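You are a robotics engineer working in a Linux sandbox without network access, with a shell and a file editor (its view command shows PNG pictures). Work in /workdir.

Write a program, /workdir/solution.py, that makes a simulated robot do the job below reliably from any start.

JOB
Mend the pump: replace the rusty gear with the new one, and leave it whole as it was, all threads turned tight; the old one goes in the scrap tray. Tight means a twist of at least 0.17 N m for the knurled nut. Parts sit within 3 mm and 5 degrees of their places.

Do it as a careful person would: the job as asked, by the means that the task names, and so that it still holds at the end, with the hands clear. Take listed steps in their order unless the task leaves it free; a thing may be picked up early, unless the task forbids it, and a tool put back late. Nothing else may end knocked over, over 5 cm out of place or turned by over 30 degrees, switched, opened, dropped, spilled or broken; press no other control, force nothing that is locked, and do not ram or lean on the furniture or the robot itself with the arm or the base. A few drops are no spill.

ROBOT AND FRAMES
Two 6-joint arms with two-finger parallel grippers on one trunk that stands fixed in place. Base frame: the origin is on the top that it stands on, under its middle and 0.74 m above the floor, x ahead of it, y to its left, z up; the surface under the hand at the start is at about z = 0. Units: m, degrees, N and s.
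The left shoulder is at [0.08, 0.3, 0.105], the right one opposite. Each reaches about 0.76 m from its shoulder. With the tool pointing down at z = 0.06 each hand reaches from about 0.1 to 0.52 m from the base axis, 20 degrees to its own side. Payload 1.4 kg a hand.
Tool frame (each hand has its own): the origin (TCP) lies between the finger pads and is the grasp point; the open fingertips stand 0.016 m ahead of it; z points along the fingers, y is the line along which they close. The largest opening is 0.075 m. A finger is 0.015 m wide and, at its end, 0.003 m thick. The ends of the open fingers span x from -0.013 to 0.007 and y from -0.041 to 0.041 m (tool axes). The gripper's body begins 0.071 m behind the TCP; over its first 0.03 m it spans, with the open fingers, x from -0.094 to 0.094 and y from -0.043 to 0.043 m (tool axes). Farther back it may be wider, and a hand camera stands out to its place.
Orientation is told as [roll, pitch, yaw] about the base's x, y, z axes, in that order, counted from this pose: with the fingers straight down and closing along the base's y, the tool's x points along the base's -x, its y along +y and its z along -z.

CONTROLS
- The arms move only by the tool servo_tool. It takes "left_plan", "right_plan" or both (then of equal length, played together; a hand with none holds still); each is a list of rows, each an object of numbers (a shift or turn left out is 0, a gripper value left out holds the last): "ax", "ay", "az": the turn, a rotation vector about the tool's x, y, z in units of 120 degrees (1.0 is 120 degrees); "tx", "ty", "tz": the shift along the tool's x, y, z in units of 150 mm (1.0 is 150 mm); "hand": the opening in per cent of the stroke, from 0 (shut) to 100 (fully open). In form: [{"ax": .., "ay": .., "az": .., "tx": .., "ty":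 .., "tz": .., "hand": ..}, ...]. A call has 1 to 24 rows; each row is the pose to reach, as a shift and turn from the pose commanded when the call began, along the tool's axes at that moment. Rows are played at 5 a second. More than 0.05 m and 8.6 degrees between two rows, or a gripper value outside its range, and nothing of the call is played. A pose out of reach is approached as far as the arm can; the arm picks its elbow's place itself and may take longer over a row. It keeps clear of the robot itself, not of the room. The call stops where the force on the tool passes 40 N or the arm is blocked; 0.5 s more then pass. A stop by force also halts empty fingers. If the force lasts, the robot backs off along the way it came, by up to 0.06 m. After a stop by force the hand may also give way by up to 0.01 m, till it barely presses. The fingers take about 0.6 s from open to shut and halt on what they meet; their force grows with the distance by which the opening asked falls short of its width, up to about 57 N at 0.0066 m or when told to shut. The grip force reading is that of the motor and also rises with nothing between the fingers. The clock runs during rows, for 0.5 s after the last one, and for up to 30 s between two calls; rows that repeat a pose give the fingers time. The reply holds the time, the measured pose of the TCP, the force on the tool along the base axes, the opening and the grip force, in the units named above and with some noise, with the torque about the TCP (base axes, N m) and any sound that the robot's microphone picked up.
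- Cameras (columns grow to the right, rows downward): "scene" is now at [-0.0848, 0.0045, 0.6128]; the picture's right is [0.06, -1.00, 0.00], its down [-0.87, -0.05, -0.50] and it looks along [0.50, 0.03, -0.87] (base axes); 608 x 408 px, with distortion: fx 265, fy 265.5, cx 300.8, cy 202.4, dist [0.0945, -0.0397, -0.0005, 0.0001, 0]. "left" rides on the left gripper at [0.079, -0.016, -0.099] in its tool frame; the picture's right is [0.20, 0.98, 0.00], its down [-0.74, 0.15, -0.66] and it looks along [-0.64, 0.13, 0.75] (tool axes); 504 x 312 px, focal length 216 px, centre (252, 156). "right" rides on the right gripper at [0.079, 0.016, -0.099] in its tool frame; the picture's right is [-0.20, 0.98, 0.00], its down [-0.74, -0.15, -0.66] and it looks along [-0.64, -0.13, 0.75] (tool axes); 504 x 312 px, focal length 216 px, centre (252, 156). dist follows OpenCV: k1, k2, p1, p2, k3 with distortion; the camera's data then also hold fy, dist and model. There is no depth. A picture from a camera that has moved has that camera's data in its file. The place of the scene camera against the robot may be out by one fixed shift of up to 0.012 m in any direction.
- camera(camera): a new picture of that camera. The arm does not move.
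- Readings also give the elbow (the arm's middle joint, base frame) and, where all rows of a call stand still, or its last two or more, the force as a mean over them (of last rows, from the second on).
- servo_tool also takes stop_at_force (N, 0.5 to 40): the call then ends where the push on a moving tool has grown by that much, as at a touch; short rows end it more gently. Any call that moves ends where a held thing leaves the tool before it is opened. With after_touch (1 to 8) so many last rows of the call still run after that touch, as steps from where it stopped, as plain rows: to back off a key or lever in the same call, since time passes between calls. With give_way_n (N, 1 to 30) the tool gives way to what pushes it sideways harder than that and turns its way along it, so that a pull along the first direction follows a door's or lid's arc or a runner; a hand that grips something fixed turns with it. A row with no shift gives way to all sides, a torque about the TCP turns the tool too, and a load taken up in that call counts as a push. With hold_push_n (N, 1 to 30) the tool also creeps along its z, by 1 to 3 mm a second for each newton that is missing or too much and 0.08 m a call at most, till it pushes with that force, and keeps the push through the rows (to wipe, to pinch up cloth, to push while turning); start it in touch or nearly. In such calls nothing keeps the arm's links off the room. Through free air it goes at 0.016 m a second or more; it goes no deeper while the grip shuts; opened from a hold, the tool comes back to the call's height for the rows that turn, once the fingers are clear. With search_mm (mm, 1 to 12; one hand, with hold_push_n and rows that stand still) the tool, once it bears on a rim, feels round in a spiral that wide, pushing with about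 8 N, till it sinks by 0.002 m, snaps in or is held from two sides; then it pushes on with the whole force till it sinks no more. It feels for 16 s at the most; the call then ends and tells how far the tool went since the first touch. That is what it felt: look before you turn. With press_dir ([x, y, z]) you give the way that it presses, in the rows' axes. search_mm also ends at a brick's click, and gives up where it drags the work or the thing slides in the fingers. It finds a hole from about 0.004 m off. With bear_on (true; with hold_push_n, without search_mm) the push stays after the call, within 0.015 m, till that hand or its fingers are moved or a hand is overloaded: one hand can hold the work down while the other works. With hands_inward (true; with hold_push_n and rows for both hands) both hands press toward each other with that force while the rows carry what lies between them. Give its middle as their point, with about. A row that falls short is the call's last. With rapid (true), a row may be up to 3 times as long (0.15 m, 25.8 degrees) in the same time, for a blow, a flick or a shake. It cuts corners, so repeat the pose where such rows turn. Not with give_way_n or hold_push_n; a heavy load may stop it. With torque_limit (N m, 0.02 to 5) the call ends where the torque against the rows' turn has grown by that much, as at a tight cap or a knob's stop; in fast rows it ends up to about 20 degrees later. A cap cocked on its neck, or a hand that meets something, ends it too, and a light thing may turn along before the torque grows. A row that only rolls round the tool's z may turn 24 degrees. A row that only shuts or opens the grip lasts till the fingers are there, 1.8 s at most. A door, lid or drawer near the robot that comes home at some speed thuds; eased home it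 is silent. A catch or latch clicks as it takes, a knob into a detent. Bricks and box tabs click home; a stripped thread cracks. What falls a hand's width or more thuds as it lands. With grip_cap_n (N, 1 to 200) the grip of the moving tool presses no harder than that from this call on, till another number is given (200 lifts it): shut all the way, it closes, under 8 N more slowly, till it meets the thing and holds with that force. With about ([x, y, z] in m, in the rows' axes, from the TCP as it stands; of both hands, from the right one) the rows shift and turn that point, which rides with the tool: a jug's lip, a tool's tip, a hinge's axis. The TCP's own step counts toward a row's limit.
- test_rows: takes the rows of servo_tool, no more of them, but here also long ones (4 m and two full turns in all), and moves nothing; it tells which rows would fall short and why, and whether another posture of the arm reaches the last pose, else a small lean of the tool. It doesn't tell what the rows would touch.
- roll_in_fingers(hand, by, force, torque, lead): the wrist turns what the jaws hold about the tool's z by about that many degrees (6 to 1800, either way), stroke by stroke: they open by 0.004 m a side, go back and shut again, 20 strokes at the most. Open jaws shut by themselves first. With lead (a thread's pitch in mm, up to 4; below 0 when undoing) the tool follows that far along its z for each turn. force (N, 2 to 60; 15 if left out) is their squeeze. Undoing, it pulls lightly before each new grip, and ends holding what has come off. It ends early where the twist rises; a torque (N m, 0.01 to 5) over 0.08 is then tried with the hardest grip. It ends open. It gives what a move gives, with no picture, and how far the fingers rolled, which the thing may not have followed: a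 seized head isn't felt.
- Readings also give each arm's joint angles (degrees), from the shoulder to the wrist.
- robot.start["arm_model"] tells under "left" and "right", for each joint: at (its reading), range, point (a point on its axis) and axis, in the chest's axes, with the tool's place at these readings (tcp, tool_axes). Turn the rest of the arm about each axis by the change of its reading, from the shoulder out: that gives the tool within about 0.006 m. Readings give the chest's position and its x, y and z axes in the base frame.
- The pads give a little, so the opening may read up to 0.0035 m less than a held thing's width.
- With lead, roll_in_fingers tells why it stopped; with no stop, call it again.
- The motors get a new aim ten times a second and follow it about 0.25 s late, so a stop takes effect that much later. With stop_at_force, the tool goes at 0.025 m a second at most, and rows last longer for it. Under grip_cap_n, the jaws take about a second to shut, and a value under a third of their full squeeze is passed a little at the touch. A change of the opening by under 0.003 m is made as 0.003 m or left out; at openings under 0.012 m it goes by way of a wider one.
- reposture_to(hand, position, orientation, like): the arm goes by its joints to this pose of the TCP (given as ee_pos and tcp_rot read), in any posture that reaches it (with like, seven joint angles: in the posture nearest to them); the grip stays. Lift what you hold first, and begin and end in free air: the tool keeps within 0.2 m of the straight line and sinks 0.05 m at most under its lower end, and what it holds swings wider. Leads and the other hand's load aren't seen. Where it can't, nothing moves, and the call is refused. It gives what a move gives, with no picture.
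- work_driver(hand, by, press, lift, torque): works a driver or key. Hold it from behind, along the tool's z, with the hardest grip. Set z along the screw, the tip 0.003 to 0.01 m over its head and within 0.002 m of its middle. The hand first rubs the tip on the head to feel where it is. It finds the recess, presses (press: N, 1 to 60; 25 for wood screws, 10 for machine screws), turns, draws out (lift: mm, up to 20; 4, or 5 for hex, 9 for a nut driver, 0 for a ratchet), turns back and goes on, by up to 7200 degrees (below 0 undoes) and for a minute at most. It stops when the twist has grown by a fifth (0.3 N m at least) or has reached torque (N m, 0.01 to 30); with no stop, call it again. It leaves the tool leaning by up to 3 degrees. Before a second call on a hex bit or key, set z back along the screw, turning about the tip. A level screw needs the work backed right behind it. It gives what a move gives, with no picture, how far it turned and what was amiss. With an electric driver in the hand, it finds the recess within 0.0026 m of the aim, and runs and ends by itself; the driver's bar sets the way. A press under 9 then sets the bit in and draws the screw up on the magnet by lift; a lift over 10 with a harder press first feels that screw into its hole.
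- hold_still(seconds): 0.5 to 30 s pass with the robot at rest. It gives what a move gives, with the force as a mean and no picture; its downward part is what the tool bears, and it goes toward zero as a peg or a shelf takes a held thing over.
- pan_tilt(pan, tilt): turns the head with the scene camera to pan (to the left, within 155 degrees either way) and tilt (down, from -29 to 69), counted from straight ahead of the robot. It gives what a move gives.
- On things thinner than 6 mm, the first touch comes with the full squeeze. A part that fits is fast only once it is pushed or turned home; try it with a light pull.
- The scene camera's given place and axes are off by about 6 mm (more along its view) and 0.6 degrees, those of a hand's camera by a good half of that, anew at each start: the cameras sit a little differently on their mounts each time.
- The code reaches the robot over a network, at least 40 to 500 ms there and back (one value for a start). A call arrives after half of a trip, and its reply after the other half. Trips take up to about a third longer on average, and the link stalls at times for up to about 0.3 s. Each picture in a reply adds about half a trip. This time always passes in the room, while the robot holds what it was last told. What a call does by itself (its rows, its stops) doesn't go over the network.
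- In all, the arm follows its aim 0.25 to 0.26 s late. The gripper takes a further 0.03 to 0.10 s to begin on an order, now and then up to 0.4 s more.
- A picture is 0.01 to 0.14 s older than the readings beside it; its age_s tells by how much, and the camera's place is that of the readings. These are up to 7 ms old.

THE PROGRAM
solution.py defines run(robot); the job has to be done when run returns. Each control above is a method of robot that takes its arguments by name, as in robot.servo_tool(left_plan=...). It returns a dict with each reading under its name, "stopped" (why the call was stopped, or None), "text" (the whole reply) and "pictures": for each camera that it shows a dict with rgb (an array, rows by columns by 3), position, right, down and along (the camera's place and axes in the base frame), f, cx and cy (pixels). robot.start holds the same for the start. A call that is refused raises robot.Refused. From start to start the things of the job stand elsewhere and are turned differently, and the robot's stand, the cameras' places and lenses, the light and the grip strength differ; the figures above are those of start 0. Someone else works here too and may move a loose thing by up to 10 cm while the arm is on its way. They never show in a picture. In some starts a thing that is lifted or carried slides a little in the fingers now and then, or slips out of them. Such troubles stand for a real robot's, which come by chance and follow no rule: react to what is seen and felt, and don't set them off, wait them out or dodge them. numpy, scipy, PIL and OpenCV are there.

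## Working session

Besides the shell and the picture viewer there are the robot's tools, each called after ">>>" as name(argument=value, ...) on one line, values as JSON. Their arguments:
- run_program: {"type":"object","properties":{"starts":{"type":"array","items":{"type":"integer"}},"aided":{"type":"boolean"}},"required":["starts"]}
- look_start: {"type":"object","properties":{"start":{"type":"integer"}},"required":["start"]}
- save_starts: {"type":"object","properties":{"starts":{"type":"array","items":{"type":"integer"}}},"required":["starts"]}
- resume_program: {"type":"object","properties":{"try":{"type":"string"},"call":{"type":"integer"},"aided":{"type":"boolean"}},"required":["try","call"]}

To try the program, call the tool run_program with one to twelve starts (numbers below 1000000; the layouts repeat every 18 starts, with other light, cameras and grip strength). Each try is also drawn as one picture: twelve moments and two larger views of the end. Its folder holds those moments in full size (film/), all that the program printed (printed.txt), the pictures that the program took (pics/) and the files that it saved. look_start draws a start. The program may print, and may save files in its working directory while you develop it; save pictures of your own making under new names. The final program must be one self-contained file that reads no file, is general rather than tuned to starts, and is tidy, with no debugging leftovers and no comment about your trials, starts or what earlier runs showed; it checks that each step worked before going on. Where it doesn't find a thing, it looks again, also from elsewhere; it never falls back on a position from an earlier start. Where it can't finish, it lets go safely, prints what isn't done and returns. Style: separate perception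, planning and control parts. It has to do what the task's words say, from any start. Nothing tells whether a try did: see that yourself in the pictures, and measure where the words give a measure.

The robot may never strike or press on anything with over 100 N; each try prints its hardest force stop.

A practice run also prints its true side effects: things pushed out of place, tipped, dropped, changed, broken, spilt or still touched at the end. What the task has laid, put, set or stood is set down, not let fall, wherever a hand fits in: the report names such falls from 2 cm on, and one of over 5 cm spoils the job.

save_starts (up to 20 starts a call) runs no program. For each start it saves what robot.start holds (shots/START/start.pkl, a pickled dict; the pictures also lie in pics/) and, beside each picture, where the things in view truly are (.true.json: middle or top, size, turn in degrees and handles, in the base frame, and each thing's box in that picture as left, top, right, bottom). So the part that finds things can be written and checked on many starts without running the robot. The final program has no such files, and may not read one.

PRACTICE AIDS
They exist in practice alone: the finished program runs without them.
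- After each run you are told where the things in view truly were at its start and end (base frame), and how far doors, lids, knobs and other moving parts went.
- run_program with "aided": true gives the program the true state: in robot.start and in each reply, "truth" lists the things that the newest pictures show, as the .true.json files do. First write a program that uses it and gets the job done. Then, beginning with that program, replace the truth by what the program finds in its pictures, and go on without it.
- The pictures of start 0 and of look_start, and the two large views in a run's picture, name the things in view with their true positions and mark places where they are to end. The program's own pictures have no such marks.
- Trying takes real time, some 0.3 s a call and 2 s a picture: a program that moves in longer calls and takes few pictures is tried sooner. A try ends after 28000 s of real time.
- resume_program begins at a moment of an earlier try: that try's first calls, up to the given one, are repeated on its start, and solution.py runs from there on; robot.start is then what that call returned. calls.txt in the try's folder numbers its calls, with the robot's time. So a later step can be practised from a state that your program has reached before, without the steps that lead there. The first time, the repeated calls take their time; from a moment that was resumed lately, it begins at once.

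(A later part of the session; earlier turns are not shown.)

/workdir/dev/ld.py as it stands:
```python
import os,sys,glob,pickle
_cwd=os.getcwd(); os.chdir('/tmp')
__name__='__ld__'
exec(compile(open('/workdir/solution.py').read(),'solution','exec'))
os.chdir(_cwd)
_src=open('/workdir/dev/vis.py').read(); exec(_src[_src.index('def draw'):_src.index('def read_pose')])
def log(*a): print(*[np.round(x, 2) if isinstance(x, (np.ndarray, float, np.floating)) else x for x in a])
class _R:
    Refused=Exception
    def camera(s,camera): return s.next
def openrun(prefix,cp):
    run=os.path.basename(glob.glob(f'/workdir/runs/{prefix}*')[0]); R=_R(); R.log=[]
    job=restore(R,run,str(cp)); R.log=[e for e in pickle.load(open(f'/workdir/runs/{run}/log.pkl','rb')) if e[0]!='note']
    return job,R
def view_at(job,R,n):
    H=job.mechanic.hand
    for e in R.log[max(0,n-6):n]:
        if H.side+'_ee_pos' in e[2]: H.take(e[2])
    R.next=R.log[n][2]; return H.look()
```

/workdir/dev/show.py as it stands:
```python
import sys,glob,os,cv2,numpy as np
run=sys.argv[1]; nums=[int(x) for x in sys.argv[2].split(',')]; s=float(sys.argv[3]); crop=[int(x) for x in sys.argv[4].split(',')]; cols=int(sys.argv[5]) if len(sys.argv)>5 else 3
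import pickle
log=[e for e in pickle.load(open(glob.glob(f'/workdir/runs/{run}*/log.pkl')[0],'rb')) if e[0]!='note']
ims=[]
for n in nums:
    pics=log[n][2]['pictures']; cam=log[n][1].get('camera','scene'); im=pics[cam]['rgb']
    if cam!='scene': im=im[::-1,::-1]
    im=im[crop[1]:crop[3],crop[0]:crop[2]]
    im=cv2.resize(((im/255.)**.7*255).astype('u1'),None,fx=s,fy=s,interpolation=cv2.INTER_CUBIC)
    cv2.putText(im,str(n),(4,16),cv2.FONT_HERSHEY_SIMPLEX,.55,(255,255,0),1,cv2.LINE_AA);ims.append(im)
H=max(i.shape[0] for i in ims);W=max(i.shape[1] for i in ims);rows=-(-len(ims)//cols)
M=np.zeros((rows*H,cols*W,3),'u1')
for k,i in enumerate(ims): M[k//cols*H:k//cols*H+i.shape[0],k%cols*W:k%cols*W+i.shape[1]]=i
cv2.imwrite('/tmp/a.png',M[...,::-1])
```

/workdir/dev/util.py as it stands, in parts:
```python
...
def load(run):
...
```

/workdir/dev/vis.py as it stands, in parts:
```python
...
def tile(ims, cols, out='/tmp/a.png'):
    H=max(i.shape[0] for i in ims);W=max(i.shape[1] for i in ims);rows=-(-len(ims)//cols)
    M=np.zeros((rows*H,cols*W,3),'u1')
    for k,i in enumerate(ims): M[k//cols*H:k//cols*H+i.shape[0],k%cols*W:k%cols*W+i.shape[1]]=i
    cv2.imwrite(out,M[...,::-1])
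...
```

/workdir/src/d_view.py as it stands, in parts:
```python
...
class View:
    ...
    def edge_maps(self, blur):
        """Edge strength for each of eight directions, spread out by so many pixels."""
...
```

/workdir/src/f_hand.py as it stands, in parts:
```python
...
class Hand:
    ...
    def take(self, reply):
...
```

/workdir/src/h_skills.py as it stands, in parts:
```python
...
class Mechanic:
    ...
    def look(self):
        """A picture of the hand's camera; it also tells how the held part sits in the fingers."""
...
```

```bash
cd /workdir && echo "--- 5"; tail -22 runs/023_start5/log.txt | cut -c1-200; echo "--- 7"; cat runs/023_start7/log.txt | cut -c1-200 | head -70
```

```text
--- 5
178    settled [ 0.51  1.02 -4.8  -0.08  0.42 -0.12] 1
179 STOP left hand out of reach, approached as far as the arm can: row 1 (row 1: the arm would meet the robot's body; short by 0.008 m and 1.0 degrees)
179 at grip [  0.51   1.02 -19.71  -0.08   0.41  -0.12]
180 closed on new gear 0.0 37.9
182 TROUBLE the fingers missed the new gear Traceback (most recent call last):
  File "solution.py", line 1885, in play_on
    try: step()
         ~~~~^^
  File "solution.py", line 1670, in install
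    self.fetch(part)
    ~~~~~~~~~~^^^^^^
  File "solution.py", line 1541, in fetch
    self.pick_up(part, for_pump=True)
    ~~~~~~~~~~~~^^^^^^^^^^^^^^^^^^^^^
  File "solution.py", line 1528, in pick_up
    self.close_on(part, part.place)
    ~~~~~~~~~~~~~^^^^^^^^^^^^^^^^^^
  File "solution.py", line 1484, in close_on
    raise Trouble(f'the fingers missed the {part.name}')
<run_path>.Trouble: the fingers missed the new gear

182 CHECKPOINT trouble call 182
--- 7
0 ===== 0 survey the bench clock 0
0 survey pump 0.53 [292.36 158.76] 0.38
0 survey scrap tray 0.52 [ 310.7  -147.95] -0.86
0 survey ribbed rest 0.44 [321.06 394.56] 0.4
0 mount 0.62 [-1.24  4.36 -1.69 -0.11  0.27  0.29]
0 mount 0.65 [ 0.57  5.19  0.66 -0.    0.05 -0.12]
1 CHECKPOINT 1 call 1
1 ===== 1 find the pump with the hand clock 0.0
2 travelled 8 rows [ 4.04 -1.84 -0.8  -0.53 -0.7  -0.07]
3 calibrate 0.61 [  0.72 -18.38   2.69  -2.03  -1.69   2.47]
3    cal [-0.42  0.65  0.03  1.71  0.98 -1.59  0.17] [285.21 153.37] 1.61
4 travelled 8 rows [-0.34  0.39  0.65  0.19  0.01 -0.06]
5 calibrate 0.6 [ 1.29 -1.17  0.67 -0.4  -0.19  0.04]
5    cal [-0.05  0.52  0.26  1.72  1.24 -0.7   0.17] [284.09 152.76] 2.13
6 travelled 15 rows [ 1.46  0.54 -1.15  0.22  0.06  0.33]
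7 calibrate 0.63 [ 2.15 -0.71 -0.99  0.26 -0.39  0.1 ]
7    cal [-0.31  0.71 -0.    1.8   1.01 -1.4   0.19] [285.56 152.58] 1.8
8 travelled 9 rows [-0.22 -0.29  0.09  0.05  0.14  0.1 ]
9 calibrate 0.61 [0.12 1.45 0.59 0.06 0.16 0.09]
9    cal [-0.57  0.39  0.34  1.75  1.03 -2.04  0.18] [284.98 154.59] 1.31
10 travelled 5 rows [ 0.61  2.45 -0.67 -0.04 -0.24 -0.4 ]
11 calibrate 0.61 [-1.05 -0.27 -0.53 -0.13  0.08 -0.1 ]
11    cal [-0.7   0.19  0.52  1.77  1.06 -2.34  0.18] [284.37 155.66] 1.09
11 CHECKPOINT 2 call 11
11 ===== 2 find the new gear clock 19.9
12 travelled 4 rows [-1.1  -2.77 -0.39 -0.24  0.29 -0.17]
13    spot new gear 0.0 None None T:(380,100,0 y161 t0)
15 travelled 24 rows [-3.37 -5.14 14.63 -0.87 -1.14 -0.43]
16    spot new gear 0.0 None None T:(380,100,0 y161 t0)
19 travelled 13 rows [ 0.2   1.08 -5.95  0.84  0.36  0.21]
20    spot new gear 0.0 None None T:
21 travelled 20 rows [-0.9   0.06  0.16 -0.3  -0.04 -0.22]
22    spot new gear 0.0 None None T:(380,100,0 y161 t0)
23 travelled 5 rows [ 0.13  1.43 -3.07  0.3   0.3   0.19]
24    spot new gear 0.0 None None T:(380,100,0 y161 t0)
25 travelled 7 rows [ 0.13 -0.23  0.56 -0.13  0.42 -0.11]
26    spot new gear 0.0 None None T:(380,100,0 y161 t0)
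27 travelled 5 rows [-0.95 -0.34 -0.52 -0.17 -0.18 -0.03]
28    spot new gear 0.0 None None T:(380,100,0 y161 t0)
29 travelled 12 rows [-0.38 -1.18 -0.66 -0.06  0.19 -0.13]
30    spot new gear 0.0 None None T:(380,100,0 y161 t0)
31 travelled 17 rows [ 1.82  0.81  5.87 -0.59 -0.84 -0.49]
32    spot new gear 0.0 None None T:
33 travelled 12 rows [ 0.49 -2.14  0.44 -0.45  0.26  0.59]
34    spot new gear 0.0 None None T:(380,100,0 y161 t0)
35 travelled 7 rows [ 1.48 -0.34  0.45  0.16 -0.05 -0.85]
36    spot new gear 0.0 None None T:(380,100,0 y161 t0)
37 travelled 5 rows [-2.83  1.09  1.42  0.45  0.28  0.08]
38    spot new gear 0.0 None None T:(380,100,0 y161 t0)
39 travelled 7 rows [ 2.53  0.56  0.19 -0.07 -0.08  0.05]
40    spot new gear 0.0 None None T:(380,100,0 y161 t0)
41 travelled 12 rows [-0.3  -0.81 -0.48  0.03  0.59  0.49]
42    spot new gear 0.0 None None T:
43 travelled 12 rows [ 1.84  1.65  1.21 -0.05 -0.17 -0.33]
44    spot new gear 0.0 None None T:
45 travelled 17 rows [ 1.87 -3.53  2.52 -0.69 -0.61  0.67]
46    spot new gear 0.0 None None T:
48 travelled 32 rows [ 1.13  0.76  6.43 -0.66 -0.7  -0.1 ]
49    spot new gear 0.0 None None T:
51 travelled 27 rows [ 1.54 -2.13  1.07 -0.63 -0.21  0.54]
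52    spot new gear 0.0 None None T:
53 travelled 18 rows [ 1.21 -1.15 -2.12  0.3  -0.08 -0.21]
54    spot new gear 0.0 None None T:
55 travelled 18 rows [ 1.2  -2.07 -1.28 -0.88 -0.32  0.9 ]
56    spot new gear 0.0 None None T:
57 travelled 18 rows [ 0.02 -1.77 -1.82  0.03  0.02 -0.22]
58    spot new gear 0.0 None None T:
59 travelled 8 rows [-0.02 -0.16  1.34 -0.27  0.16 -0.  ]
60    spot new gear 0.0 None None T:
61 travelled 5 rows [-0.25 -3.05  3.97 -0.86 -0.09 -0.06]
```

```bash
cd /workdir && echo "--- 9"; grep -n -A42 '===== 5' runs/023_start9/log.txt | cut -c1-180; for s in 1 3 4; do echo "--- $s"; grep -E '=====|blocked|STOP|snap|pop|rise |thud' runs/023_start$s/log.txt | cut -c1-150; done
```

```text
--- 9
81:74 ===== 5 take off the second nut clock 161.5
82-75 travelled 21 rows [-1.15 -0.76 -0.9  -0.13  0.04 -0.29]
83-76    pump 0.59 [ 0.66  0.29  0.48  0.06  0.13 -0.09]
84-79    settled [ 0.37 -0.41 -1.17 -0.13 -0.1   0.09] 1
85-80    stroke -137.66 0.0 at [ 0.23 -0.38 -0.63] o 23.4 F [-0.2  1.6  0.8] M [ 0.11  0.09 -0.02] lag 0.4 173.9 
86-81    stroke 42.34 0.62 at [-0.89 -0.58  0.36] o 23.3 F [ 1.5 -1.5 -1.3] M [-0.44 -0.27 -0.08] lag 1.05 176.5 
87-82    stroke -137.66 0.62 at [ 0.6  -0.29  1.93] o 23.3 F [ 4.2 -3.2  0.8] M [0.06 0.15 0.07] lag -0.48 181.0 
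88-83    stroke 42.34 1.25 at [-1.16 -1.06  2.35] o 23.3 F [ 2.5 -4.1  1.7] M [-0.21 -0.2  -0.05] lag 1.04 183.6 
89-84    stroke -137.66 1.25 at [ 0.59 -0.29  3.19] o 23.4 F [ 5.1 -5.1  1.9] M [0.08 0.25 0.09] lag -0.56 187.9 
90-85    stroke 42.34 1.88 at [-1.31 -1.04  3.11] o 23.3 F [ 6.6 -6.7  3.3] M [ 0.24  0.21 -0.14] lag 0.38 190.7 
91-86    stroke -137.66 1.88 at [ 0.32 -0.37  2.19] o 23.3 F [ 3.4 -4.4  1.2] M [0.02 0.08 0.09] lag -0.26 195.1 
92-87    stroke 42.34 2.5 at [-1.13 -0.95  2.51] o 23.3 F [ 3.  -4.2  0.5] M [-0.02  0.02 -0.09] lag 0.52 197.8 
93-88    stroke -137.66 2.5 at [ 0.52 -0.29  2.35] o 23.3 F [ 3.1 -3.3  0.1] M [0.04 0.12 0.05] lag -0.23 202.2 
94-89    stroke 42.34 3.12 at [-1.34 -1.04  2.81] o 23.3 F [ 5.1 -7.4  3.4] M [ 0.41  0.16 -0.1 ] lag 0.76 204.9 
95-90    stroke -137.66 3.12 at [1.39 0.6  2.82] o 23.2 F [ 5.6 -5.3  2.2] M [0.05 0.21 0.03] lag -0.36 209.2 
96-91    stroke 42.34 3.75 at [-2.05 -1.65  2.92] o 23.2 F [ 3.1 -4.5  0.8] M [ 0.03 -0.07 -0.13] lag 0.95 211.8 
97-92    stroke -137.66 3.75 at [-0.57 -0.77  4.23] o 23.3 F [ 3.7 -3.6  1.1] M [0.09 0.08 0.05] lag -0.32 216.5 
98-93    stroke 42.34 4.38 at [-0.55 -0.64  4.43] o 23.3 F [ 4.  -5.6  1.8] M [ 0.21 -0.12 -0.08] lag 0.67 219.1 
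99-94    stroke -137.66 4.38 at [ 0.02 -0.57  3.96] o 23.3 F [ 3.1 -3.3 -0.4] M [0.04 0.04 0.06] lag -0.29 223.4 
100-95    stroke 42.34 5.0 at [-0.93 -0.85  4.51] o 23.3 F [ 4.8 -6.6  0.6] M [ 0.33  0.26 -0.12] lag 0.57 226.0 
101-96    stroke -137.66 5.0 at [ 0.1  -0.17  4.74] o 23.3 F [ 2.4 -2.8  0.7] M [0.05 0.07 0.07] lag -0.23 230.3 
102-97    stroke 42.34 5.62 at [-1.12 -0.84  5.13] o 23.3 F [ 5.2 -6.8  1.4] M [ 0.31  0.26 -0.12] lag 0.41 232.9 
103-98    stroke -137.66 5.62 at [ 0.4  -0.18  6.16] o 23.3 F [ 3.8 -3.8  0.7] M [0.04 0.12 0.03] lag -0.41 237.2 
104-99    stroke 42.34 13.25 at [-1.83 -0.72  6.52] o 23.3 F [-2.   0.1  0.1] M [-0.3  -0.47 -0.05] lag 0.78 240.3 
105-100    stroke -137.66 6.25 at [ 0.2  -0.37  6.59] o 23.3 F [ 5.1 -5.   2.2] M [0.19 0.3  0.08] lag -0.49 244.5 
106-101    stroke 42.34 13.87 at [-2.01 -0.53  6.6 ] o 23.3 F [-4.8  1.  -3.2] M [-0.24 -0.4  -0.06] lag 0.63 247.6 
107-102    stroke -137.66 6.87 at [-0.27 -0.68  6.54] o 23.3 F [ 4.9 -5.2  3. ] M [0.1  0.15 0.06] lag -0.42 251.8 
108-103    stroke 42.34 14.5 at [-1.23 -0.13  6.72] o 23.3 F [-1.5 -0.2  0.2] M [-0.27 -0.44 -0.09] lag 0.7 254.9 
109-104    stroke -137.66 7.5 at [-0.19 -0.57  7.01] o 23.3 F [ 4.5 -5.1  2.1] M [0.12 0.09 0.03] lag -0.45 259.1 
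110-105    stroke 42.34 15.0 at [-1.46  0.25  8.91] o 23.3 F [-4.   1.2 -1.8] M [-0.09 -0.01 -0.01] lag 0.48 262.2 
111-106    stroke -137.66 8.0 at [-0.01  0.83  7.38] o 23.3 F [0.9 0.6 0.3] M [-0.05 -0.09  0.01] lag -0.29 266.5 
112-107    stroke 42.34 15.0 at [-1.97 -0.86  8.27] o 23.3 F [-1.5  1.1 -0.2] M [-0.09 -0.04  0.  ] lag 0.52 269.5 
113-108    stroke -137.66 8.0 at [-0.09 -0.47  8.5 ] o 23.3 F [ 3.8 -5.   1.6] M [ 0.04 -0.01  0.06] lag -0.34 273.8 
114-109    stroke 42.34 15.0 at [-1.16  0.04  8.18] o 23.3 F [-1.6  1.2 -1.4] M [-0.14 -0.02 -0.04] lag 0.4 276.8 
115-110    stroke -137.66 8.0 at [ 0.01 -0.27  8.46] o 23.3 F [ 3.4 -5.1  1.2] M [0.02 0.   0.06] lag -0.38 281.1 
116-111    stroke 42.34 15.0 at [-1.37 -0.16  7.85] o 23.3 F [-2.1  0.8 -2.6] M [-0.1   0.   -0.03] lag 0.29 284.1 
117-112    stroke -137.66 8.0 at [0.09 0.02 7.43] o 23.3 F [ 4.1 -4.8  1. ] M [ 0.   -0.04  0.03] lag -0.44 288.4 
118-113    stroke 42.34 15.0 at [-1.65  0.07  8.86] o 23.3 F [-4.8  3.   0.9] M [-0.05 -0.07  0.05] lag 0.1 291.4 
119-114    stroke -137.66 8.0 at [ 0.3  -0.07  8.08] o 23.3 F [ 3.4 -3.6  2. ] M [ 0.   -0.03 -0.01] lag -0.06 295.5 
120-115    stroke 42.34 15.0 at [-2.04 -0.04  8.64] o 23.3 F [-2.7  0.8 -2.8] M [-0.11 -0.03 -0.06] lag 0.16 298.5 
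121-116    stroke -137.66 8.0 at [-0.58 -0.46  8.77] o 23.3 F [ 4.3 -5.8  1.8] M [0.   0.02 0.02] lag -0.46 302.6 
122-117    stroke 42.34 15.0 at [-1.54  0.43  8.64] o 23.3 F [-3.6  0.2 -2.7] M [ 0.   -0.06 -0.01] lag 0.26 305.6 
123-118    stroke -137.66 8.0 at [0.08 0.43 7.07] o 23.3 F [ 3.9 -5.9  1.2] M [0.08 0.06 0.05] lag -0.3 309.9 
--- 1
0 ===== 0 survey the bench clock 0
1 ===== 1 find the pump with the hand clock 0.0
11 ===== 2 find the new gear clock 24.1
13 ===== 3 take off the sprocket clock 27.4
23 drawn 45.0 49.26 [-2.   2.4 -3. ] heard: pop
32 ===== 4 take off the first nut clock 63.3
72 ===== 5 take off the second nut clock 186.7
110 ===== 6 take off the cover clock 304.2
128 ===== 7 take off the wear plate clock 340.3
146 ===== 8 scrap the rusty gear clock 374.2
165 ===== 9 put in the new gear clock 413.5
184 blocked [ 2.66 -1.3  19.01 -0.45 -0.64  0.23]
194    rise new gear -1.18 0.33 0.49 T:(340,135,26 y0 t0)
194 ===== 10 put in the wear plate clock 458.5
217 blocked [ 0.49 -0.09 11.95  0.03 -0.43 -0.05]
229    rise wear plate -1.35 1.12 0.71 T:(340,150,46 y-90 t0)
229 ===== 11 put in the cover clock 514.8
253    rise cover -0.29 0.44 0.57 T:(340,150,51 y-90 t0)
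253 ===== 12 screw on the first nut clock 555.0
318    rise first nut -0.34 0.29 0.49 T:(340,200,61 y146 t0) (236,93,0 y-81 t0)
318 ===== 13 screw on the second nut clock 713.2
383    rise second nut -0.41 0.07 0.62 T:(340,200,61 y146 t0) (340,100,61 y-3 t0)
383 ===== 14 click on the sprocket clock 869.3
406    push 36.0 [-0.19  0.63 -0.98 -1.24 -2.51 -0.02] [-0.6 -2.4 23.3] heard: snap
412    rise sprocket -0.27 0.28 0.42 T:(340,165,74 y-90 t0)
412 ===== 15 move clear clock 920.9
--- 3
0 ===== 0 survey the bench clock 0
1 ===== 1 find the pump with the hand clock 0.0
11 ===== 2 find the new gear clock 21.5
13 ===== 3 take off the sprocket clock 24.8
21 drawn 24.0 25.49 [-0.8  0.4 -1.6] heard: pop
30 ===== 4 take off the first nut clock 49.5
70 ===== 5 take off the second nut clock 164.1
110 ===== 6 take off the cover clock 273.4
128 ===== 7 take off the wear plate clock 304.8
146 ===== 8 scrap the rusty gear clock 334.4
164 ===== 9 put in the new gear clock 368.9
185    rise new gear -1.26 0.88 0.57 T:(339,135,26 y-144 t0)
185 ===== 10 put in the wear plate clock 397.4
212    rise wear plate -1.34 0.89 0.71 T:(340,150,46 y-90 t0)
212 ===== 11 put in the cover clock 436.2
237    rise cover -0.37 0.7 0.59 T:(340,150,51 y-90 t0)
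237 ===== 12 screw on the first nut clock 471.3
301    rise first nut -0.97 0.33 0.52 T:(340,200,61 y165 t0) (178,103,0 y-82 t0)
301 ===== 13 screw on the second nut clock 611.2
367    rise second nut -1.01 0.08 0.54 T:(340,200,61 y165 t0) (340,100,61 y18 t0)
367 ===== 14 click on the sprocket clock 757.9
389    push 29.0 [-0.35  0.08 -1.44 -0.97 -1.88 -0.11] [-0.3 -2.6 18.8] heard: snap
395    rise sprocket -0.34 0.24 0.48 T:(340,165,74 y-90 t0)
395 ===== 15 move clear clock 798.4
--- 4
0 ===== 0 survey the bench clock 0
1 ===== 1 find the pump with the hand clock 0.0
11 ===== 2 find the new gear clock 20.2
13 ===== 3 take off the sprocket clock 22.8
21 drawn 24.0 23.78 [-0.9  1.8 -3.9] heard: pop
30 ===== 4 take off the first nut clock 46.1
69 ===== 5 take off the second nut clock 157.3
109 ===== 6 take off the cover clock 270.3
126 ===== 7 take off the wear plate clock 299.1
144 ===== 8 scrap the rusty gear clock 327.8
163 ===== 9 put in the new gear clock 361.1
185    rise new gear 0.39 0.26 0.57 T:(291,135,26 y36 t0)
185 ===== 10 put in the wear plate clock 389.6
210    rise wear plate -1.33 0.94 0.71 T:(290,150,46 y-90 t0)
210 ===== 11 put in the cover clock 423.9
233    rise cover -0.07 0.53 0.54 T:(290,150,51 y-90 t0)
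233 ===== 12 screw on the first nut clock 454.3
302    rise first nut -1.52 0.51 0.55 T:(290,200,61 y145 t0) (213,22,0 y93 t0)
302 ===== 13 screw on the second nut clock 602.4
368    rise second nut -0.87 0.27 0.67 T:(290,200,61 y145 t0) (290,100,61 y-180 t0)
368 ===== 14 click on the sprocket clock 738.6
390    push 29.0 [ 0.1   0.51 -1.16 -0.86 -1.86 -0.25] [-1.1 -2.1 22.3] heard: snap
396    rise sprocket -0.24 0.22 0.45 T:(290,165,74 y-90 t0)
396 ===== 15 move clear clock 777.3
```

```bash
cd /workdir && grep -n 'new gear' runs/023_start5/log.txt | cut -c1-200; grep -A22 '===== 9' runs/023_start5/log.txt | cut -c1-200;  python3 - <<'E'
import pickle
log=[e for e in pickle.load(open('runs/023_start5/log.pkl','rb')) if e[0]!='note']
last=None
for n,(name,kw,r) in enumerate(log):
    for t in r.get('truth') or []:
        if t['name']=='new gear' and t.get('centre')!=last: print(n,name,r.get('clock'),t['centre'],t['yaw']); last=t['centre']
print(log[179][2]['text'])
E
```

```text
25:11 ===== 2 find the new gear clock 20.3
27:13    spot new gear 0.51 [260.   238.45  -0.08  20.72] None T:(239,238,0 y-14 t0)
173:170 ===== 9 put in the new gear clock 383.0
175:172    spot new gear 0.58 [223.22 325.59  -1.03  24.85] [-36.78  87.15  -0.95  -0.01   0.     4.14] T:(200,323,0 y-10 t0)
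177:174    spot new gear 0.53 [222.48 326.23  -1.25  25.16] [-0.74  0.63 -0.22  0.04  0.01  0.3 ] T:(200,323,0 y-10 t0)
178:176    spot new gear 0.49 [223.7  326.84  -0.8   25.04] [ 1.22  0.61  0.46  0.02 -0.04 -0.12] T:(200,323,0 y-10 t0)
184:180 closed on new gear 0.0 37.9
185:182 TROUBLE the fingers missed the new gear Traceback (most recent call last):
200:<run_path>.Trouble: the fingers missed the new gear
170 ===== 9 put in the new gear clock 383.0
171 travelled 13 rows [-2.44 -0.97 -3.31 -0.14  1.19 -0.29]
172    spot new gear 0.58 [223.22 325.59  -1.03  24.85] [-36.78  87.15  -0.95  -0.01   0.     4.14] T:(200,323,0 y-10 t0)
173 travelled 5 rows [-2.07  1.16 -2.02 -0.2   0.89 -0.01]
174    spot new gear 0.53 [222.48 326.23  -1.25  25.16] [-0.74  0.63 -0.22  0.04  0.01  0.3 ] T:(200,323,0 y-10 t0)
176    spot new gear 0.49 [223.7  326.84  -0.8   25.04] [ 1.22  0.61  0.46  0.02 -0.04 -0.12] T:(200,323,0 y-10 t0)
177 STOP left hand out of reach, approached as far as the arm can: row 1 (row 1: the arm would meet the robot's body; short by 0.005 m and 0.0 degrees)
178 STOP left hand out of reach, approached as far as the arm can: row 1 (row 1: the arm would meet the robot's body; short by 0.008 m and 1.0 degrees)
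178    settled [ 0.51  1.02 -4.8  -0.08  0.42 -0.12] 1
179 STOP left hand out of reach, approached as far as the arm can: row 1 (row 1: the arm would meet the robot's body; short by 0.008 m and 1.0 degrees)
179 at grip [  0.51   1.02 -19.71  -0.08   0.41  -0.12]
180 closed on new gear 0.0 37.9
182 TROUBLE the fingers missed the new gear Traceback (most recent call last):
  File "solution.py", line 1885, in play_on
    try: step()
         ~~~~^^
  File "solution.py", line 1670, in install
    self.fetch(part)
    ~~~~~~~~~~^^^^^^
  File "solution.py", line 1541, in fetch
    self.pick_up(part, for_pump=True)
    ~~~~~~~~~~~~^^^^^^^^^^^^^^^^^^^^^
  File "solution.py", line 1528, in pick_up
0 start 0.0 [0.239, 0.238, 0.018] -14.0
171 servo_tool 386.6 [0.2, 0.323, 0.018] -10.0
clock: 394.3
left_ee_pos: [0.2013, 0.319, 0.0576]
left_tcp_rot: [-3.6, 4.6, 6.0]
left_force: [0.8, -1.0, 2.6]
left_moment: [0.02, 0.5, 0.01]
left_opening: 0.0267
left_finger_force: 0.1
left_joint angles: [-10.2, -12.3, 0.0, 132.1, 65.1, 86.7, -4.2]
left_elbow: [0.0251, 0.294, 0.3632]
left hand out of reach, approached as far as the arm can: row 1 (row 1: the arm would meet the robot's body; short by 0.008 m and 1.0 degrees)
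right_ee_pos: [0.2457, -0.4371, 0.1242]
right_tcp_rot: [-0.4, -0.7, -35.1]
right_force: [0.3, 0.6, -0.3]
right_moment: [0.01, 0.01, -0.02]
right_opening: 0.075
right_finger_force: 0.1
right_joint angles: [-36.0, -0.1, 0.0, 104.7, 74.6, 90.4, -0.9]
right_elbow: [0.0758, -0.3119, 0.3691]
left joints allow a turn about the tool's z of: [120.0, -130.0]
chest position: [-0.0, 0.0001, 0.105]
chest axes: [[1.0, 0.0, 0.0], [0.0, 1.0, 0.0], [0.0, 0.0, 1.0]]
head pan, tilt: [-12.7, 50.4]
```

```bash
cd /workdir && python3 dev/show.py 023_start7 3,13,16,22,24,26 1.25 0,0,504,312 3
```

```text
(no output)
```

View /tmp/a.png

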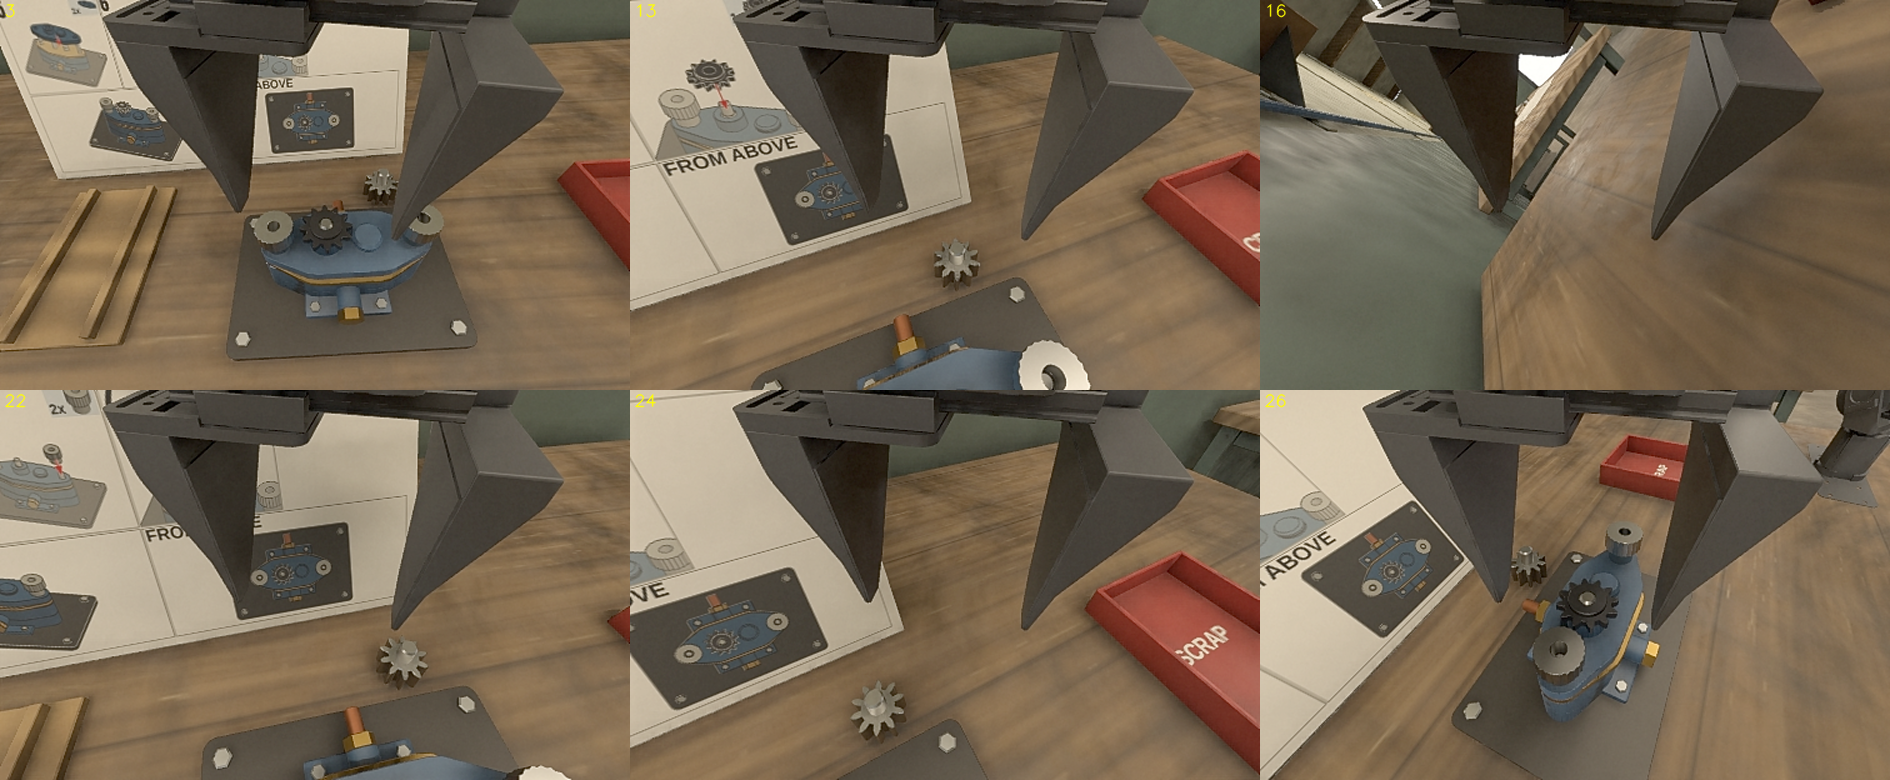

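```bash
cd /workdir
python3 - <<'E'
import pickle
log=[e for e in pickle.load(open('runs/023_start7/log.pkl','rb')) if e[0]!='note']
for t in log[13][2]['truth']: print(t)
print(log[13][2].keys())
E
grep -h -A12 '===== 1 ' runs/023_start5/log.txt | cut -c1-150; for s in 1 3 4 5 9; do grep -h '   cal' runs/023_start$s/log.txt | tail -1; done
```

```text
{'name': 'new gear', 'centre': [0.38, 0.1, 0.018], 'size': [0.036, 0.034, 0.035], 'yaw': 161.0, 'tilt': 0, 'foot_top_z': [0.0, 0.035]}
{'name': 'brass wear plate', 'centre': [0.29, 0.15, 0.049], 'size': [0.126, 0.056, 0.005], 'yaw': -90.0, 'tilt': 0, 'foot_top_z': [0.046, 0.051]}
{'name': 'pump cover', 'centre': [0.29, 0.15, 0.062], 'size': [0.126, 0.05, 0.022], 'yaw': -90.0, 'tilt': 0, 'foot_top_z': [0.051, 0.073]}
{'name': 'knurled nut', 'centre': [0.29, 0.2, 0.073], 'size': [0.024, 0.024, 0.024], 'yaw': -90.0, 'tilt': 0, 'foot_top_z': [0.061, 0.085]}
{'name': 'knurled nut', 'centre': [0.29, 0.1, 0.073], 'size': [0.024, 0.024, 0.024], 'yaw': -90.0, 'tilt': 0, 'foot_top_z': [0.061, 0.085]}
{'name': 'drive sprocket', 'centre': [0.29, 0.165, 0.079], 'size': [0.034, 0.034, 0.011], 'yaw': -90.0, 'tilt': 0, 'foot_top_z': [0.074, 0.085]}
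{'name': 'scrap tray', 'top': [0.31, -0.16, 0.004], 'size': [0.108, 0.138], 'yaw': -90.0}
{'name': 'leaflet', 'centre': [0.527, 0.274, 0.133], 'size': [0.42, 0.193, 0.265], 'yaw': -88.0, 'tilt': 0, 'foot_top_z': [0.0, 0.265]}
{'name': 'ribbed rest', 'centre': [0.32, 0.385, 0.009], 'size': [0.11, 0.16, 0.017], 'yaw': -90.0, 'tilt': 0, 'foot_top_z': [0.0, 0.017]}
{'name': 'scrap tray', 'centre': [0.31, -0.16, 0.015], 'size': [0.12, 0.15, 0.03], 'yaw': -90.0, 'tilt': 0, 'foot_top_z': [0.0, 0.03]}
dict_keys(['stopped', 'text', 'taken', 'truth', 'pictures'])
1 ===== 1 find the pump with the hand clock 0.0
2 travelled 7 rows [ 1.9  -0.41  1.11 -0.05 -0.37  0.14]
3 calibrate 0.64 [-29.6   14.58  -0.51  -0.46   5.82  -5.01]
3    cal [ 0.33  0.06 -0.99 -3.93  2.89  2.93  0.17] [359.44 153.99] -2.38
4 travelled 9 rows [ 1.88 -0.56 -1.4   0.12 -0.25 -0.15]
5 calibrate 0.61 [-0.61 -2.72  0.39 -0.64  0.66 -0.14]
5    cal [ 0.76 -0.31 -0.5  -4.49  3.28  4.34  0.17] [359.03 151.52] -1.47
6 travelled 13 rows [-0.96  0.68 -0.29  0.26  0.37 -0.17]
7 calibrate 0.62 [-0.99 -2.11  0.23 -0.13 -0.1   0.04]
7    cal [ 0.85  0.45 -1.47 -4.2   3.29  4.81  0.11] [361.12 148.94] -1.09
8 travelled 9 rows [-0.91 -1.5  -0.9  -0.24  0.42  0.08]
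9 calibrate 0.63 [ 0.09 -0.64  0.5   0.01  0.06 -0.06]
9    cal [ 0.92  0.13 -1.03 -4.32  3.29  5.05  0.11] [359.76 149.01] -0.9
11    cal [-0.08  0.15 -0.77 -1.76  0.54 -0.03  0.13] [351.3  150.56] 0.17
11    cal [ 0.05  0.01  0.09  0.56  0.41 -0.8   0.16] [337.81 150.86] 0.02
11    cal [ 0.1   0.36 -0.48  1.15  1.59  1.91  0.16] [288.68 150.24] 0.32
11    cal [ 0.91  0.02 -0.9  -4.36  3.31  5.    0.1 ] [359.41 149.36] -0.94
11    cal [-0.99 -0.17  0.39  1.96  2.29  3.11  0.14] [337.95  57.31] 1.51
```

```bash
cd /workdir && for s in 1 3 4; do echo "--- $s"; grep -E '===== (9|1[0-4])|held at|blocked|spot|   down|closed on' runs/023_start$s/log.txt | sed -n '/===== 9/,/===== 12/p' | cut -c1-150; done
```

```text
--- 1
165 ===== 9 put in the new gear clock 413.5
167    spot new gear 0.46 [436.69 155.8   -1.03  -0.99] [ 0.09 -0.5  -0.71 -0.01 -0.01 -0.02] T:(427,154,0 y35 t0)
169    spot new gear 0.48 [437.56 155.69  -1.7   -1.41] [ 0.88 -0.11 -0.67 -0.03 -0.02 -0.43] T:(427,154,0 y35 t0)
172 closed on new gear 10.6 58.1
174    held at [87.06  5.16  9.18] 0.29 hold [-0.34 -0.06 38.82] T:(428,155,10 y35 t0)
176    held at [  1.57 -15.54  59.45] 0.73 hold [-0.23  0.   38.92] T:(341,134,60 y0 t0)
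178    held at [  0.18 -15.78  49.98] 0.16 hold [-0.36 -0.09 38.97] T:(340,135,51 y-1 t0)
183    down 40.0 [ 2.96 -1.72 18.57 -0.38 -0.69  0.  ] [ 7.4 -3.3  3.6] 
184    held at [  2.91 -16.59  44.72] 0.8 hold [-0.23 -0.04 38.82] T:(342,134,46 y0 t1)
184 blocked [ 2.66 -1.3  19.01 -0.45 -0.64  0.23]
186    held at [  0.25 -14.92  48.68] 0.01 hold [-0.36 -0.08 38.88] T:(341,135,50 y0 t0)
188    down 38.57 [ 0.86 -0.56 12.02 -0.1  -0.14  0.08] [0.9 0.2 0.9] 
189    down 29.57 [ 0.32 -0.51  2.4  -0.1  -0.12  0.01] [ 0.8 -0.1  0.3] 
190    down 22.0 [ 0.41 -0.18 -1.82 -0.14 -0.11  0.01] [ 1.  -2.   4.2] 
194 ===== 10 put in the wear plate clock 458.5
196    spot wear plate 0.83 [420.2  388.77  15.58   0.28] [ 0.39  0.07 -0.1  -0.14 -0.01  0.07] T:(409,386,17 y-90 t0)
198    spot wear plate 0.77 [420.32 388.4   15.2    0.08] [ 0.12 -0.37 -0.39 -0.19 -0.   -0.2 ] T:(409,386,17 y-90 t0)
202 closed on wear plate 55.5 57.9
204    held at [ 69.19 237.18  21.96] 1.07 hold [-0.77  0.02 13.68] T:(408,385,23 y-90 t1)
206    held at [-1.62  0.26 98.48] 0.5 hold [-0.57  0.05 13.84] T:(338,150,99 y-90 t1)
208    held at [-0.96 -0.66 89.94] 0.11 hold [-0.56  0.08 13.88] T:(338,150,91 y-89 t1)
213    down 80.0 [ 0.9  -0.73 31.66  0.08  0.16  0.15] [-0.3  0.1 -1.3] 
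214    down 71.0 [ 1.28 -0.96 25.62 -0.11 -0.13  0.14] [ 2.9 -1.9 -1.9] 
215    down 62.0 [ 0.55 -0.41 13.73  0.08  0.14  0.04] [ 2.7 -2.1 -0.2] 
216    down 53.0 [ 0.98 -0.68 11.81 -0.15 -0.21 -0.01] [ 3.  -2.8  0.6] 
217    held at [ 1.03 -0.61 57.91] 0.33 hold [-0.49  0.13 13.78] T:(340,150,60 y-90 t0)
217 blocked [ 0.49 -0.09 11.95  0.03 -0.43 -0.05]
219    held at [-0.94 -1.   60.98] 0.7 hold [-0.56  0.12 13.94] T:(340,149,63 y-90 t1)
224    down 51.81 [ 0.76  0.01  3.38  0.09 -0.   -0.01] [ 0.4 -2.  -1. ] 
225    down 42.81 [ 0.75 -1.69 -1.41 -0.32 -0.04  0.03] [0.9 0.8 1.7] 
229 ===== 11 put in the cover clock 514.8
231    spot cover 0.75 [339.06 389.76  17.82   0.33] [ 0.23  0.57  0.32  0.17 -0.1   0.1 ] T:(328,386,17 y-90 t0)
233    spot cover 0.71 [339.44 388.78  17.     0.03] [ 0.38 -0.98 -0.82  0.17 -0.11 -0.3 ] T:(328,386,17 y-90 t0)
236 closed on cover 49.8 57.2
238    held at [-14.91 238.13  23.63] 1.44 hold [-4.46  0.04 18.12] T:(325,385,23 y-90 t1)
240    held at [-0.4  -1.09 96.61] 0.96 hold [-4.49  0.1  18.23] T:(340,148,95 y-90 t1)
242    held at [-0.74 -1.09 87.59] 0.42 hold [-4.55  0.12 18.3 ] T:(338,149,87 y-90 t1)
245    down 80.0 [ 0.52 -0.31 26.81 -0.    0.59  0.04] [-1.2 -0.7 -2.4] 
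246    down 71.0 [ 0.31 -0.22 20.45  0.03  0.26  0.23] [ 4.5 -2.5 -2.8] 
247    down 62.0 [ 0.4  -0.06 11.87 -0.17 -0.26 -0.2 ] [ 4.  -2.3 -1.9] 
248    down 53.0 [ 0.28 -0.26  0.37  0.1  -0.05 -0.09] [ 0.8  1.1 -1.3] 
249    down 47.0 [ 0.62 -0.43 -0.65  0.05  0.    0.17] [ 0.2 -1.5  1.1] 
253 ===== 12 screw on the first nut clock 555.0
--- 3
164 ===== 9 put in the new gear clock 368.9
166    spot new gear 0.53 [247.93  19.3   -0.53   8.12] [ 0.43 -0.51 -0.16 -0.06  0.01 -0.25] T:(250,20,0 y-172 t0)
168    spot new gear 0.52 [246.99  19.05  -0.24   8.18] [-0.94 -0.24  0.29 -0.03  0.02  0.05] T:(250,20,0 y-172 t0)
171 closed on new gear 10.5 57.3
173    held at [ -92.28 -131.33    9.64] 0.53 hold [ 0.86  0.24 38.06] T:(249,20,8 y-172 t0)
175    held at [  0.41 -15.56  60.28] 0.33 hold [ 0.85  0.11 38.1 ] T:(340,135,62 y-144 t0)
177    held at [  0.27 -14.35  52.06] 0.08 hold [ 0.87  0.19 37.95] T:(340,136,53 y-144 t0)
179    down 40.0 [ 0.02  0.13 11.86  0.08  0.08 -0.08] [0.4 0.6 0.4] 
180    down 31.0 [-0.33 -0.68  2.35  0.04  0.1  -0.08] [ 0.9  0.2 -0.1] 
181    down 22.0 [-0.18 -1.   -1.86 -0.15  0.17 -0.01] [ 1.8 -3.3  4.7] 
185 ===== 10 put in the wear plate clock 397.4
187    spot wear plate 0.76 [407.59 387.57  15.08  -0.04] [ 0.41 -0.06 -0.66 -0.02  0.02 -0.02] T:(410,385,17 y-90 t0)
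189    spot wear plate 0.73 [407.57 386.89  14.92  -0.07] [-0.01 -0.68 -0.16 -0.04  0.06 -0.03] T:(410,385,17 y-90 t0)
192 closed on wear plate 55.4 57.3
194    held at [ 68.08 235.99  21.64] 1.3 hold [ 0.66  0.09 11.94] T:(408,385,23 y-90 t1)
196    held at [-2.15 -0.18 97.79] 0.6 hold [ 0.71  0.12 12.14] T:(336,150,98 y-90 t1)
198    held at [-0.47 -0.81 88.24] 0.29 hold [ 0.77  0.18 12.09] T:(339,150,90 y-90 t1)
203    down 80.0 [ 0.13 -0.77 30.97  0.02  0.33 -0.04] [ 3.4 -2.6 -0.4] 
204    down 71.0 [-0.16 -0.93 24.08  0.02  0.08 -0.17] [ 4.  -1.8 -1.4] 
205    down 62.0 [-0.17 -0.52 15.2   0.11  0.23  0.07] [-0.6 -1.2  0. ] 
206    down 53.0 [ 0.03 -0.73  5.79 -0.06  0.04  0.07] [-0.9 -0.2  0.2] 
207    down 44.0 [ 0.09 -0.89 -1.72 -0.1   0.04  0.08] [ 2.3 -1.9  2.6] 
208    down 42.0 [ 0.12 -0.83 -1.93 -0.12  0.01  0.08] [ 2.  -3.2  4.1] 
212 ===== 11 put in the cover clock 436.2
214    spot cover 0.75 [326.54 388.2   16.41   0.32] [-0.1   0.24 -0.33  0.2  -0.13  0.01] T:(329,385,17 y-90 t0)
216    spot cover 0.71 [326.65 388.01  16.36   0.26] [ 0.11 -0.2  -0.05  0.3   0.   -0.06] T:(329,385,17 y-90 t0)
218 closed on cover 49.8 57.4
220    held at [-15.04 234.5   24.13] 1.45 hold [-3.01  0.03 17.82] T:(326,382,23 y-90 t1)
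222    held at [-1.34 -3.73 97.99] 0.91 hold [-3.    0.13 17.91] T:(339,146,97 y-90 t1)
224    held at [-1.12 -0.87 86.43] 0.8 hold [-3.06  0.11 18.  ] T:(338,150,86 y-90 t1)
229    down 80.0 [ 0.74  0.72 26.52  0.08 -0.02  0.05] [ 1.8 -0.9 -0.3] 
230    down 71.0 [-0.57 -1.36 17.94  0.05  0.51 -0.06] [ 1.5  0.8 -1.9] 
231    down 62.0 [ 0.12  0.03 10.53  0.01 -0.13 -0.08] [ 4.5 -3.7 -2.3] 
232    down 53.0 [-0.32 -1.04 -0.36 -0.14  0.25 -0.  ] [ 2.2 -0.9 -0.6] 
233    down 47.0 [ 0.41 -0.17 -0.58  0.02 -0.14  0.12] [ 2.9 -2.8  3.4] 
237 ===== 12 screw on the first nut clock 471.3
--- 4
163 ===== 9 put in the new gear clock 361.1
165    spot new gear 0.5 [411.6  115.56  -1.17   5.44] [-0.67  0.3  -0.81 -0.03 -0.02 -0.75] T:(414,114,0 y41 t0)
167    spot new gear 0.49 [412.51 114.72  -1.29   5.48] [ 0.91 -0.85 -0.12 -0.05 -0.02  0.04] T:(414,114,0 y41 t0)
170 closed on new gear 10.6 54.2
172    held at [122.69 -35.95   7.95] 0.19 hold [ 0.9  -0.03 37.45] T:(414,114,8 y41 t0)
174    held at [  0.18 -15.43  62.23] 0.47 hold [ 0.75 -0.12 37.49] T:(291,135,62 y36 t0)
176    held at [  0.42 -15.83  50.64] 0.3 hold [ 0.94 -0.06 37.34] T:(291,134,51 y36 t0)
179    down 40.0 [-0.4  -0.18 12.92  0.14  0.21  0.05] [ 0.1 -0.2 -1.6] 
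180    down 31.0 [-0.42 -0.1   4.5   0.08  0.2   0.07] [0.1 0.  0.5] 
181    down 22.0 [ 0.21 -0.04 -0.42 -0.02 -0.    0.04] [ 1.3 -1.8  5.8] 
185 ===== 10 put in the wear plate clock 389.6
187    spot wear plate 0.79 [355.82 387.54  15.42   0.44] [ 0.9  -0.22 -0.42 -0.13 -0.03 -0.09] T:(358,385,17 y-90 t0)
189    spot wear plate 0.74 [355.5  387.31  15.1    0.54] [-0.32 -0.23 -0.32 -0.2   0.05  0.1 ] T:(358,385,17 y-90 t0)
192 closed on wear plate 55.6 54.1
194    held at [ 66.59 236.4   22.67] 1.2 hold [-0.94  0.03 12.16] T:(356,384,23 y-90 t1)
196    held at [-0.89 -3.41 99.75] 0.73 hold [-1.03  0.09 12.66] T:(288,148,101 y-90 t0)
198    held at [-0.22 -1.15 89.76] 0.23 hold [-0.78  0.13 12.39] T:(289,150,92 y-90 t1)
201    down 80.0 [ 1.45 -0.83 32.95  0.07  0.   -0.08] [-0.1  0.2 -0.5] 
202    down 71.0 [-0.17 -1.7  25.55 -0.13 -0.04 -0.15] [ 3.1 -1.1  0. ] 
203    down 62.0 [ 0.06 -1.08 14.57  0.16  0.16  0.08] [-1.1 -0.8 -0.1] 
204    down 53.0 [-0.39 -0.61  6.83 -0.05 -0.07  0.09] [ 0.8 -0.9  0.1] 
205    down 44.0 [-0.06 -0.73 -1.7  -0.14 -0.19  0.1 ] [-0.8 -1.   1.2] 
206    down 42.0 [ 0.05 -0.74 -1.81 -0.16 -0.21  0.11] [-1.  -0.4  3.2] 
210 ===== 11 put in the cover clock 423.9
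212    spot cover 0.74 [276.13 388.94  17.45   0.34] [ 0.4  -0.15 -0.35  0.04 -0.05 -0.08] T:(279,385,17 y-90 t0)
214    spot cover 0.72 [276.14 388.51  17.41   0.29] [ 0.01 -0.43 -0.04  0.16  0.01 -0.05] T:(279,385,17 y-90 t0)
217 closed on cover 49.7 54.3
219    held at [-16.63 237.43  26.27] 1.18 hold [-2.57  0.05 17.14] T:(274,384,25 y-90 t1)
221    held at [-1.62 -3.65 96.38] 0.49 hold [-2.6   0.17 17.23] T:(289,146,96 y-90 t1)
223    held at [-0.01 -1.76 87.69] 0.28 hold [-2.59  0.13 17.24] T:(289,149,87 y-90 t1)
225    down 80.0 [ 1.02 -1.03 29.39 -0.42 -0.18  0.11] [ 4.  -1.4 -1.9] 
226    down 71.0 [ 0.07 -0.9  18.21 -0.02  0.01 -0.1 ] [ 1.5  0.6 -1.6] 
227    down 62.0 [ 0.22 -0.96  9.5  -0.07 -0.01 -0.1 ] [-0.9  0.2 -1.6] 
228    down 53.0 [ 0.31 -0.9   0.78 -0.    0.01 -0.1 ] [ 0.2 -0.4 -1.9] 
229    down 47.0 [ 0.65 -0.84 -0.92  0.05  0.08 -0.08] [ 1.2 -1.8  2.7] 
233 ===== 12 screw on the first nut clock 454.3
```

```bash
cd /workdir && cat > dev/data.py <<'E'
exec(open('/workdir/dev/ld.py').read())
def pictures(run, cp=2):
    """Yields (call, job, view, truth) for the hand's pictures after the calibration."""
    job,R=openrun(run,cp); M=job.mechanic; H=M.hand; n0=R.n
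    for n,(name,kw,r) in enumerate(R.log):
        if n<=n0: continue
        if H.side+'_ee_pos' in r: H.take(r)
        if name=='camera' and kw['camera']==H.side:
            R.next=r; yield n,job,H.look(),[t for t in r.get('truth') or [] if 'centre' in t]
E
cat > /tmp/t1.py <<'E'
exec(open('/workdir/dev/data.py').read())
ims=[]
for run,ns in (('023_start7',(13,22,26,30)),('023_start5',(13,172)),('023_start1',(13,167)),('023_start4',(13,146)),('023_start9',(13,)),('023_start3',(166,))):
    for n,job,v,tr in pictures(run):
        if n in ns:
            m=v.edge_maps(1.0)+0; 
            dx = cv2.Sobel(v.tones, -1, 1, 0, scale=0.125); dy = cv2.Sobel(v.tones, -1, 0, 1, scale=0.125)
            xx, yy, xy = (dx * dx).sum(2), (dy * dy).sum(2), (dx * dy).sum(2)
            w=1/(xx+yy+0.04**2)
            xx,yy,xy=[cv2.GaussianBlur(a*w,(0,0),5) for a in (xx,yy,xy)]
            lo=(xx+yy)/2-np.hypot((xx-yy)/2,xy)
            im=np.hstack([v.rgb,np.dstack([np.clip(lo*900,0,255)]*3)]).astype('u1')[::-1,::-1]
            ims.append(cv2.resize(im,None,fx=.62,fy=.62,interpolation=cv2.INTER_AREA))
        if n>max(ns): break
tile(ims,3)
E
python3 /tmp/t1.py
```

```text
(no output)
```

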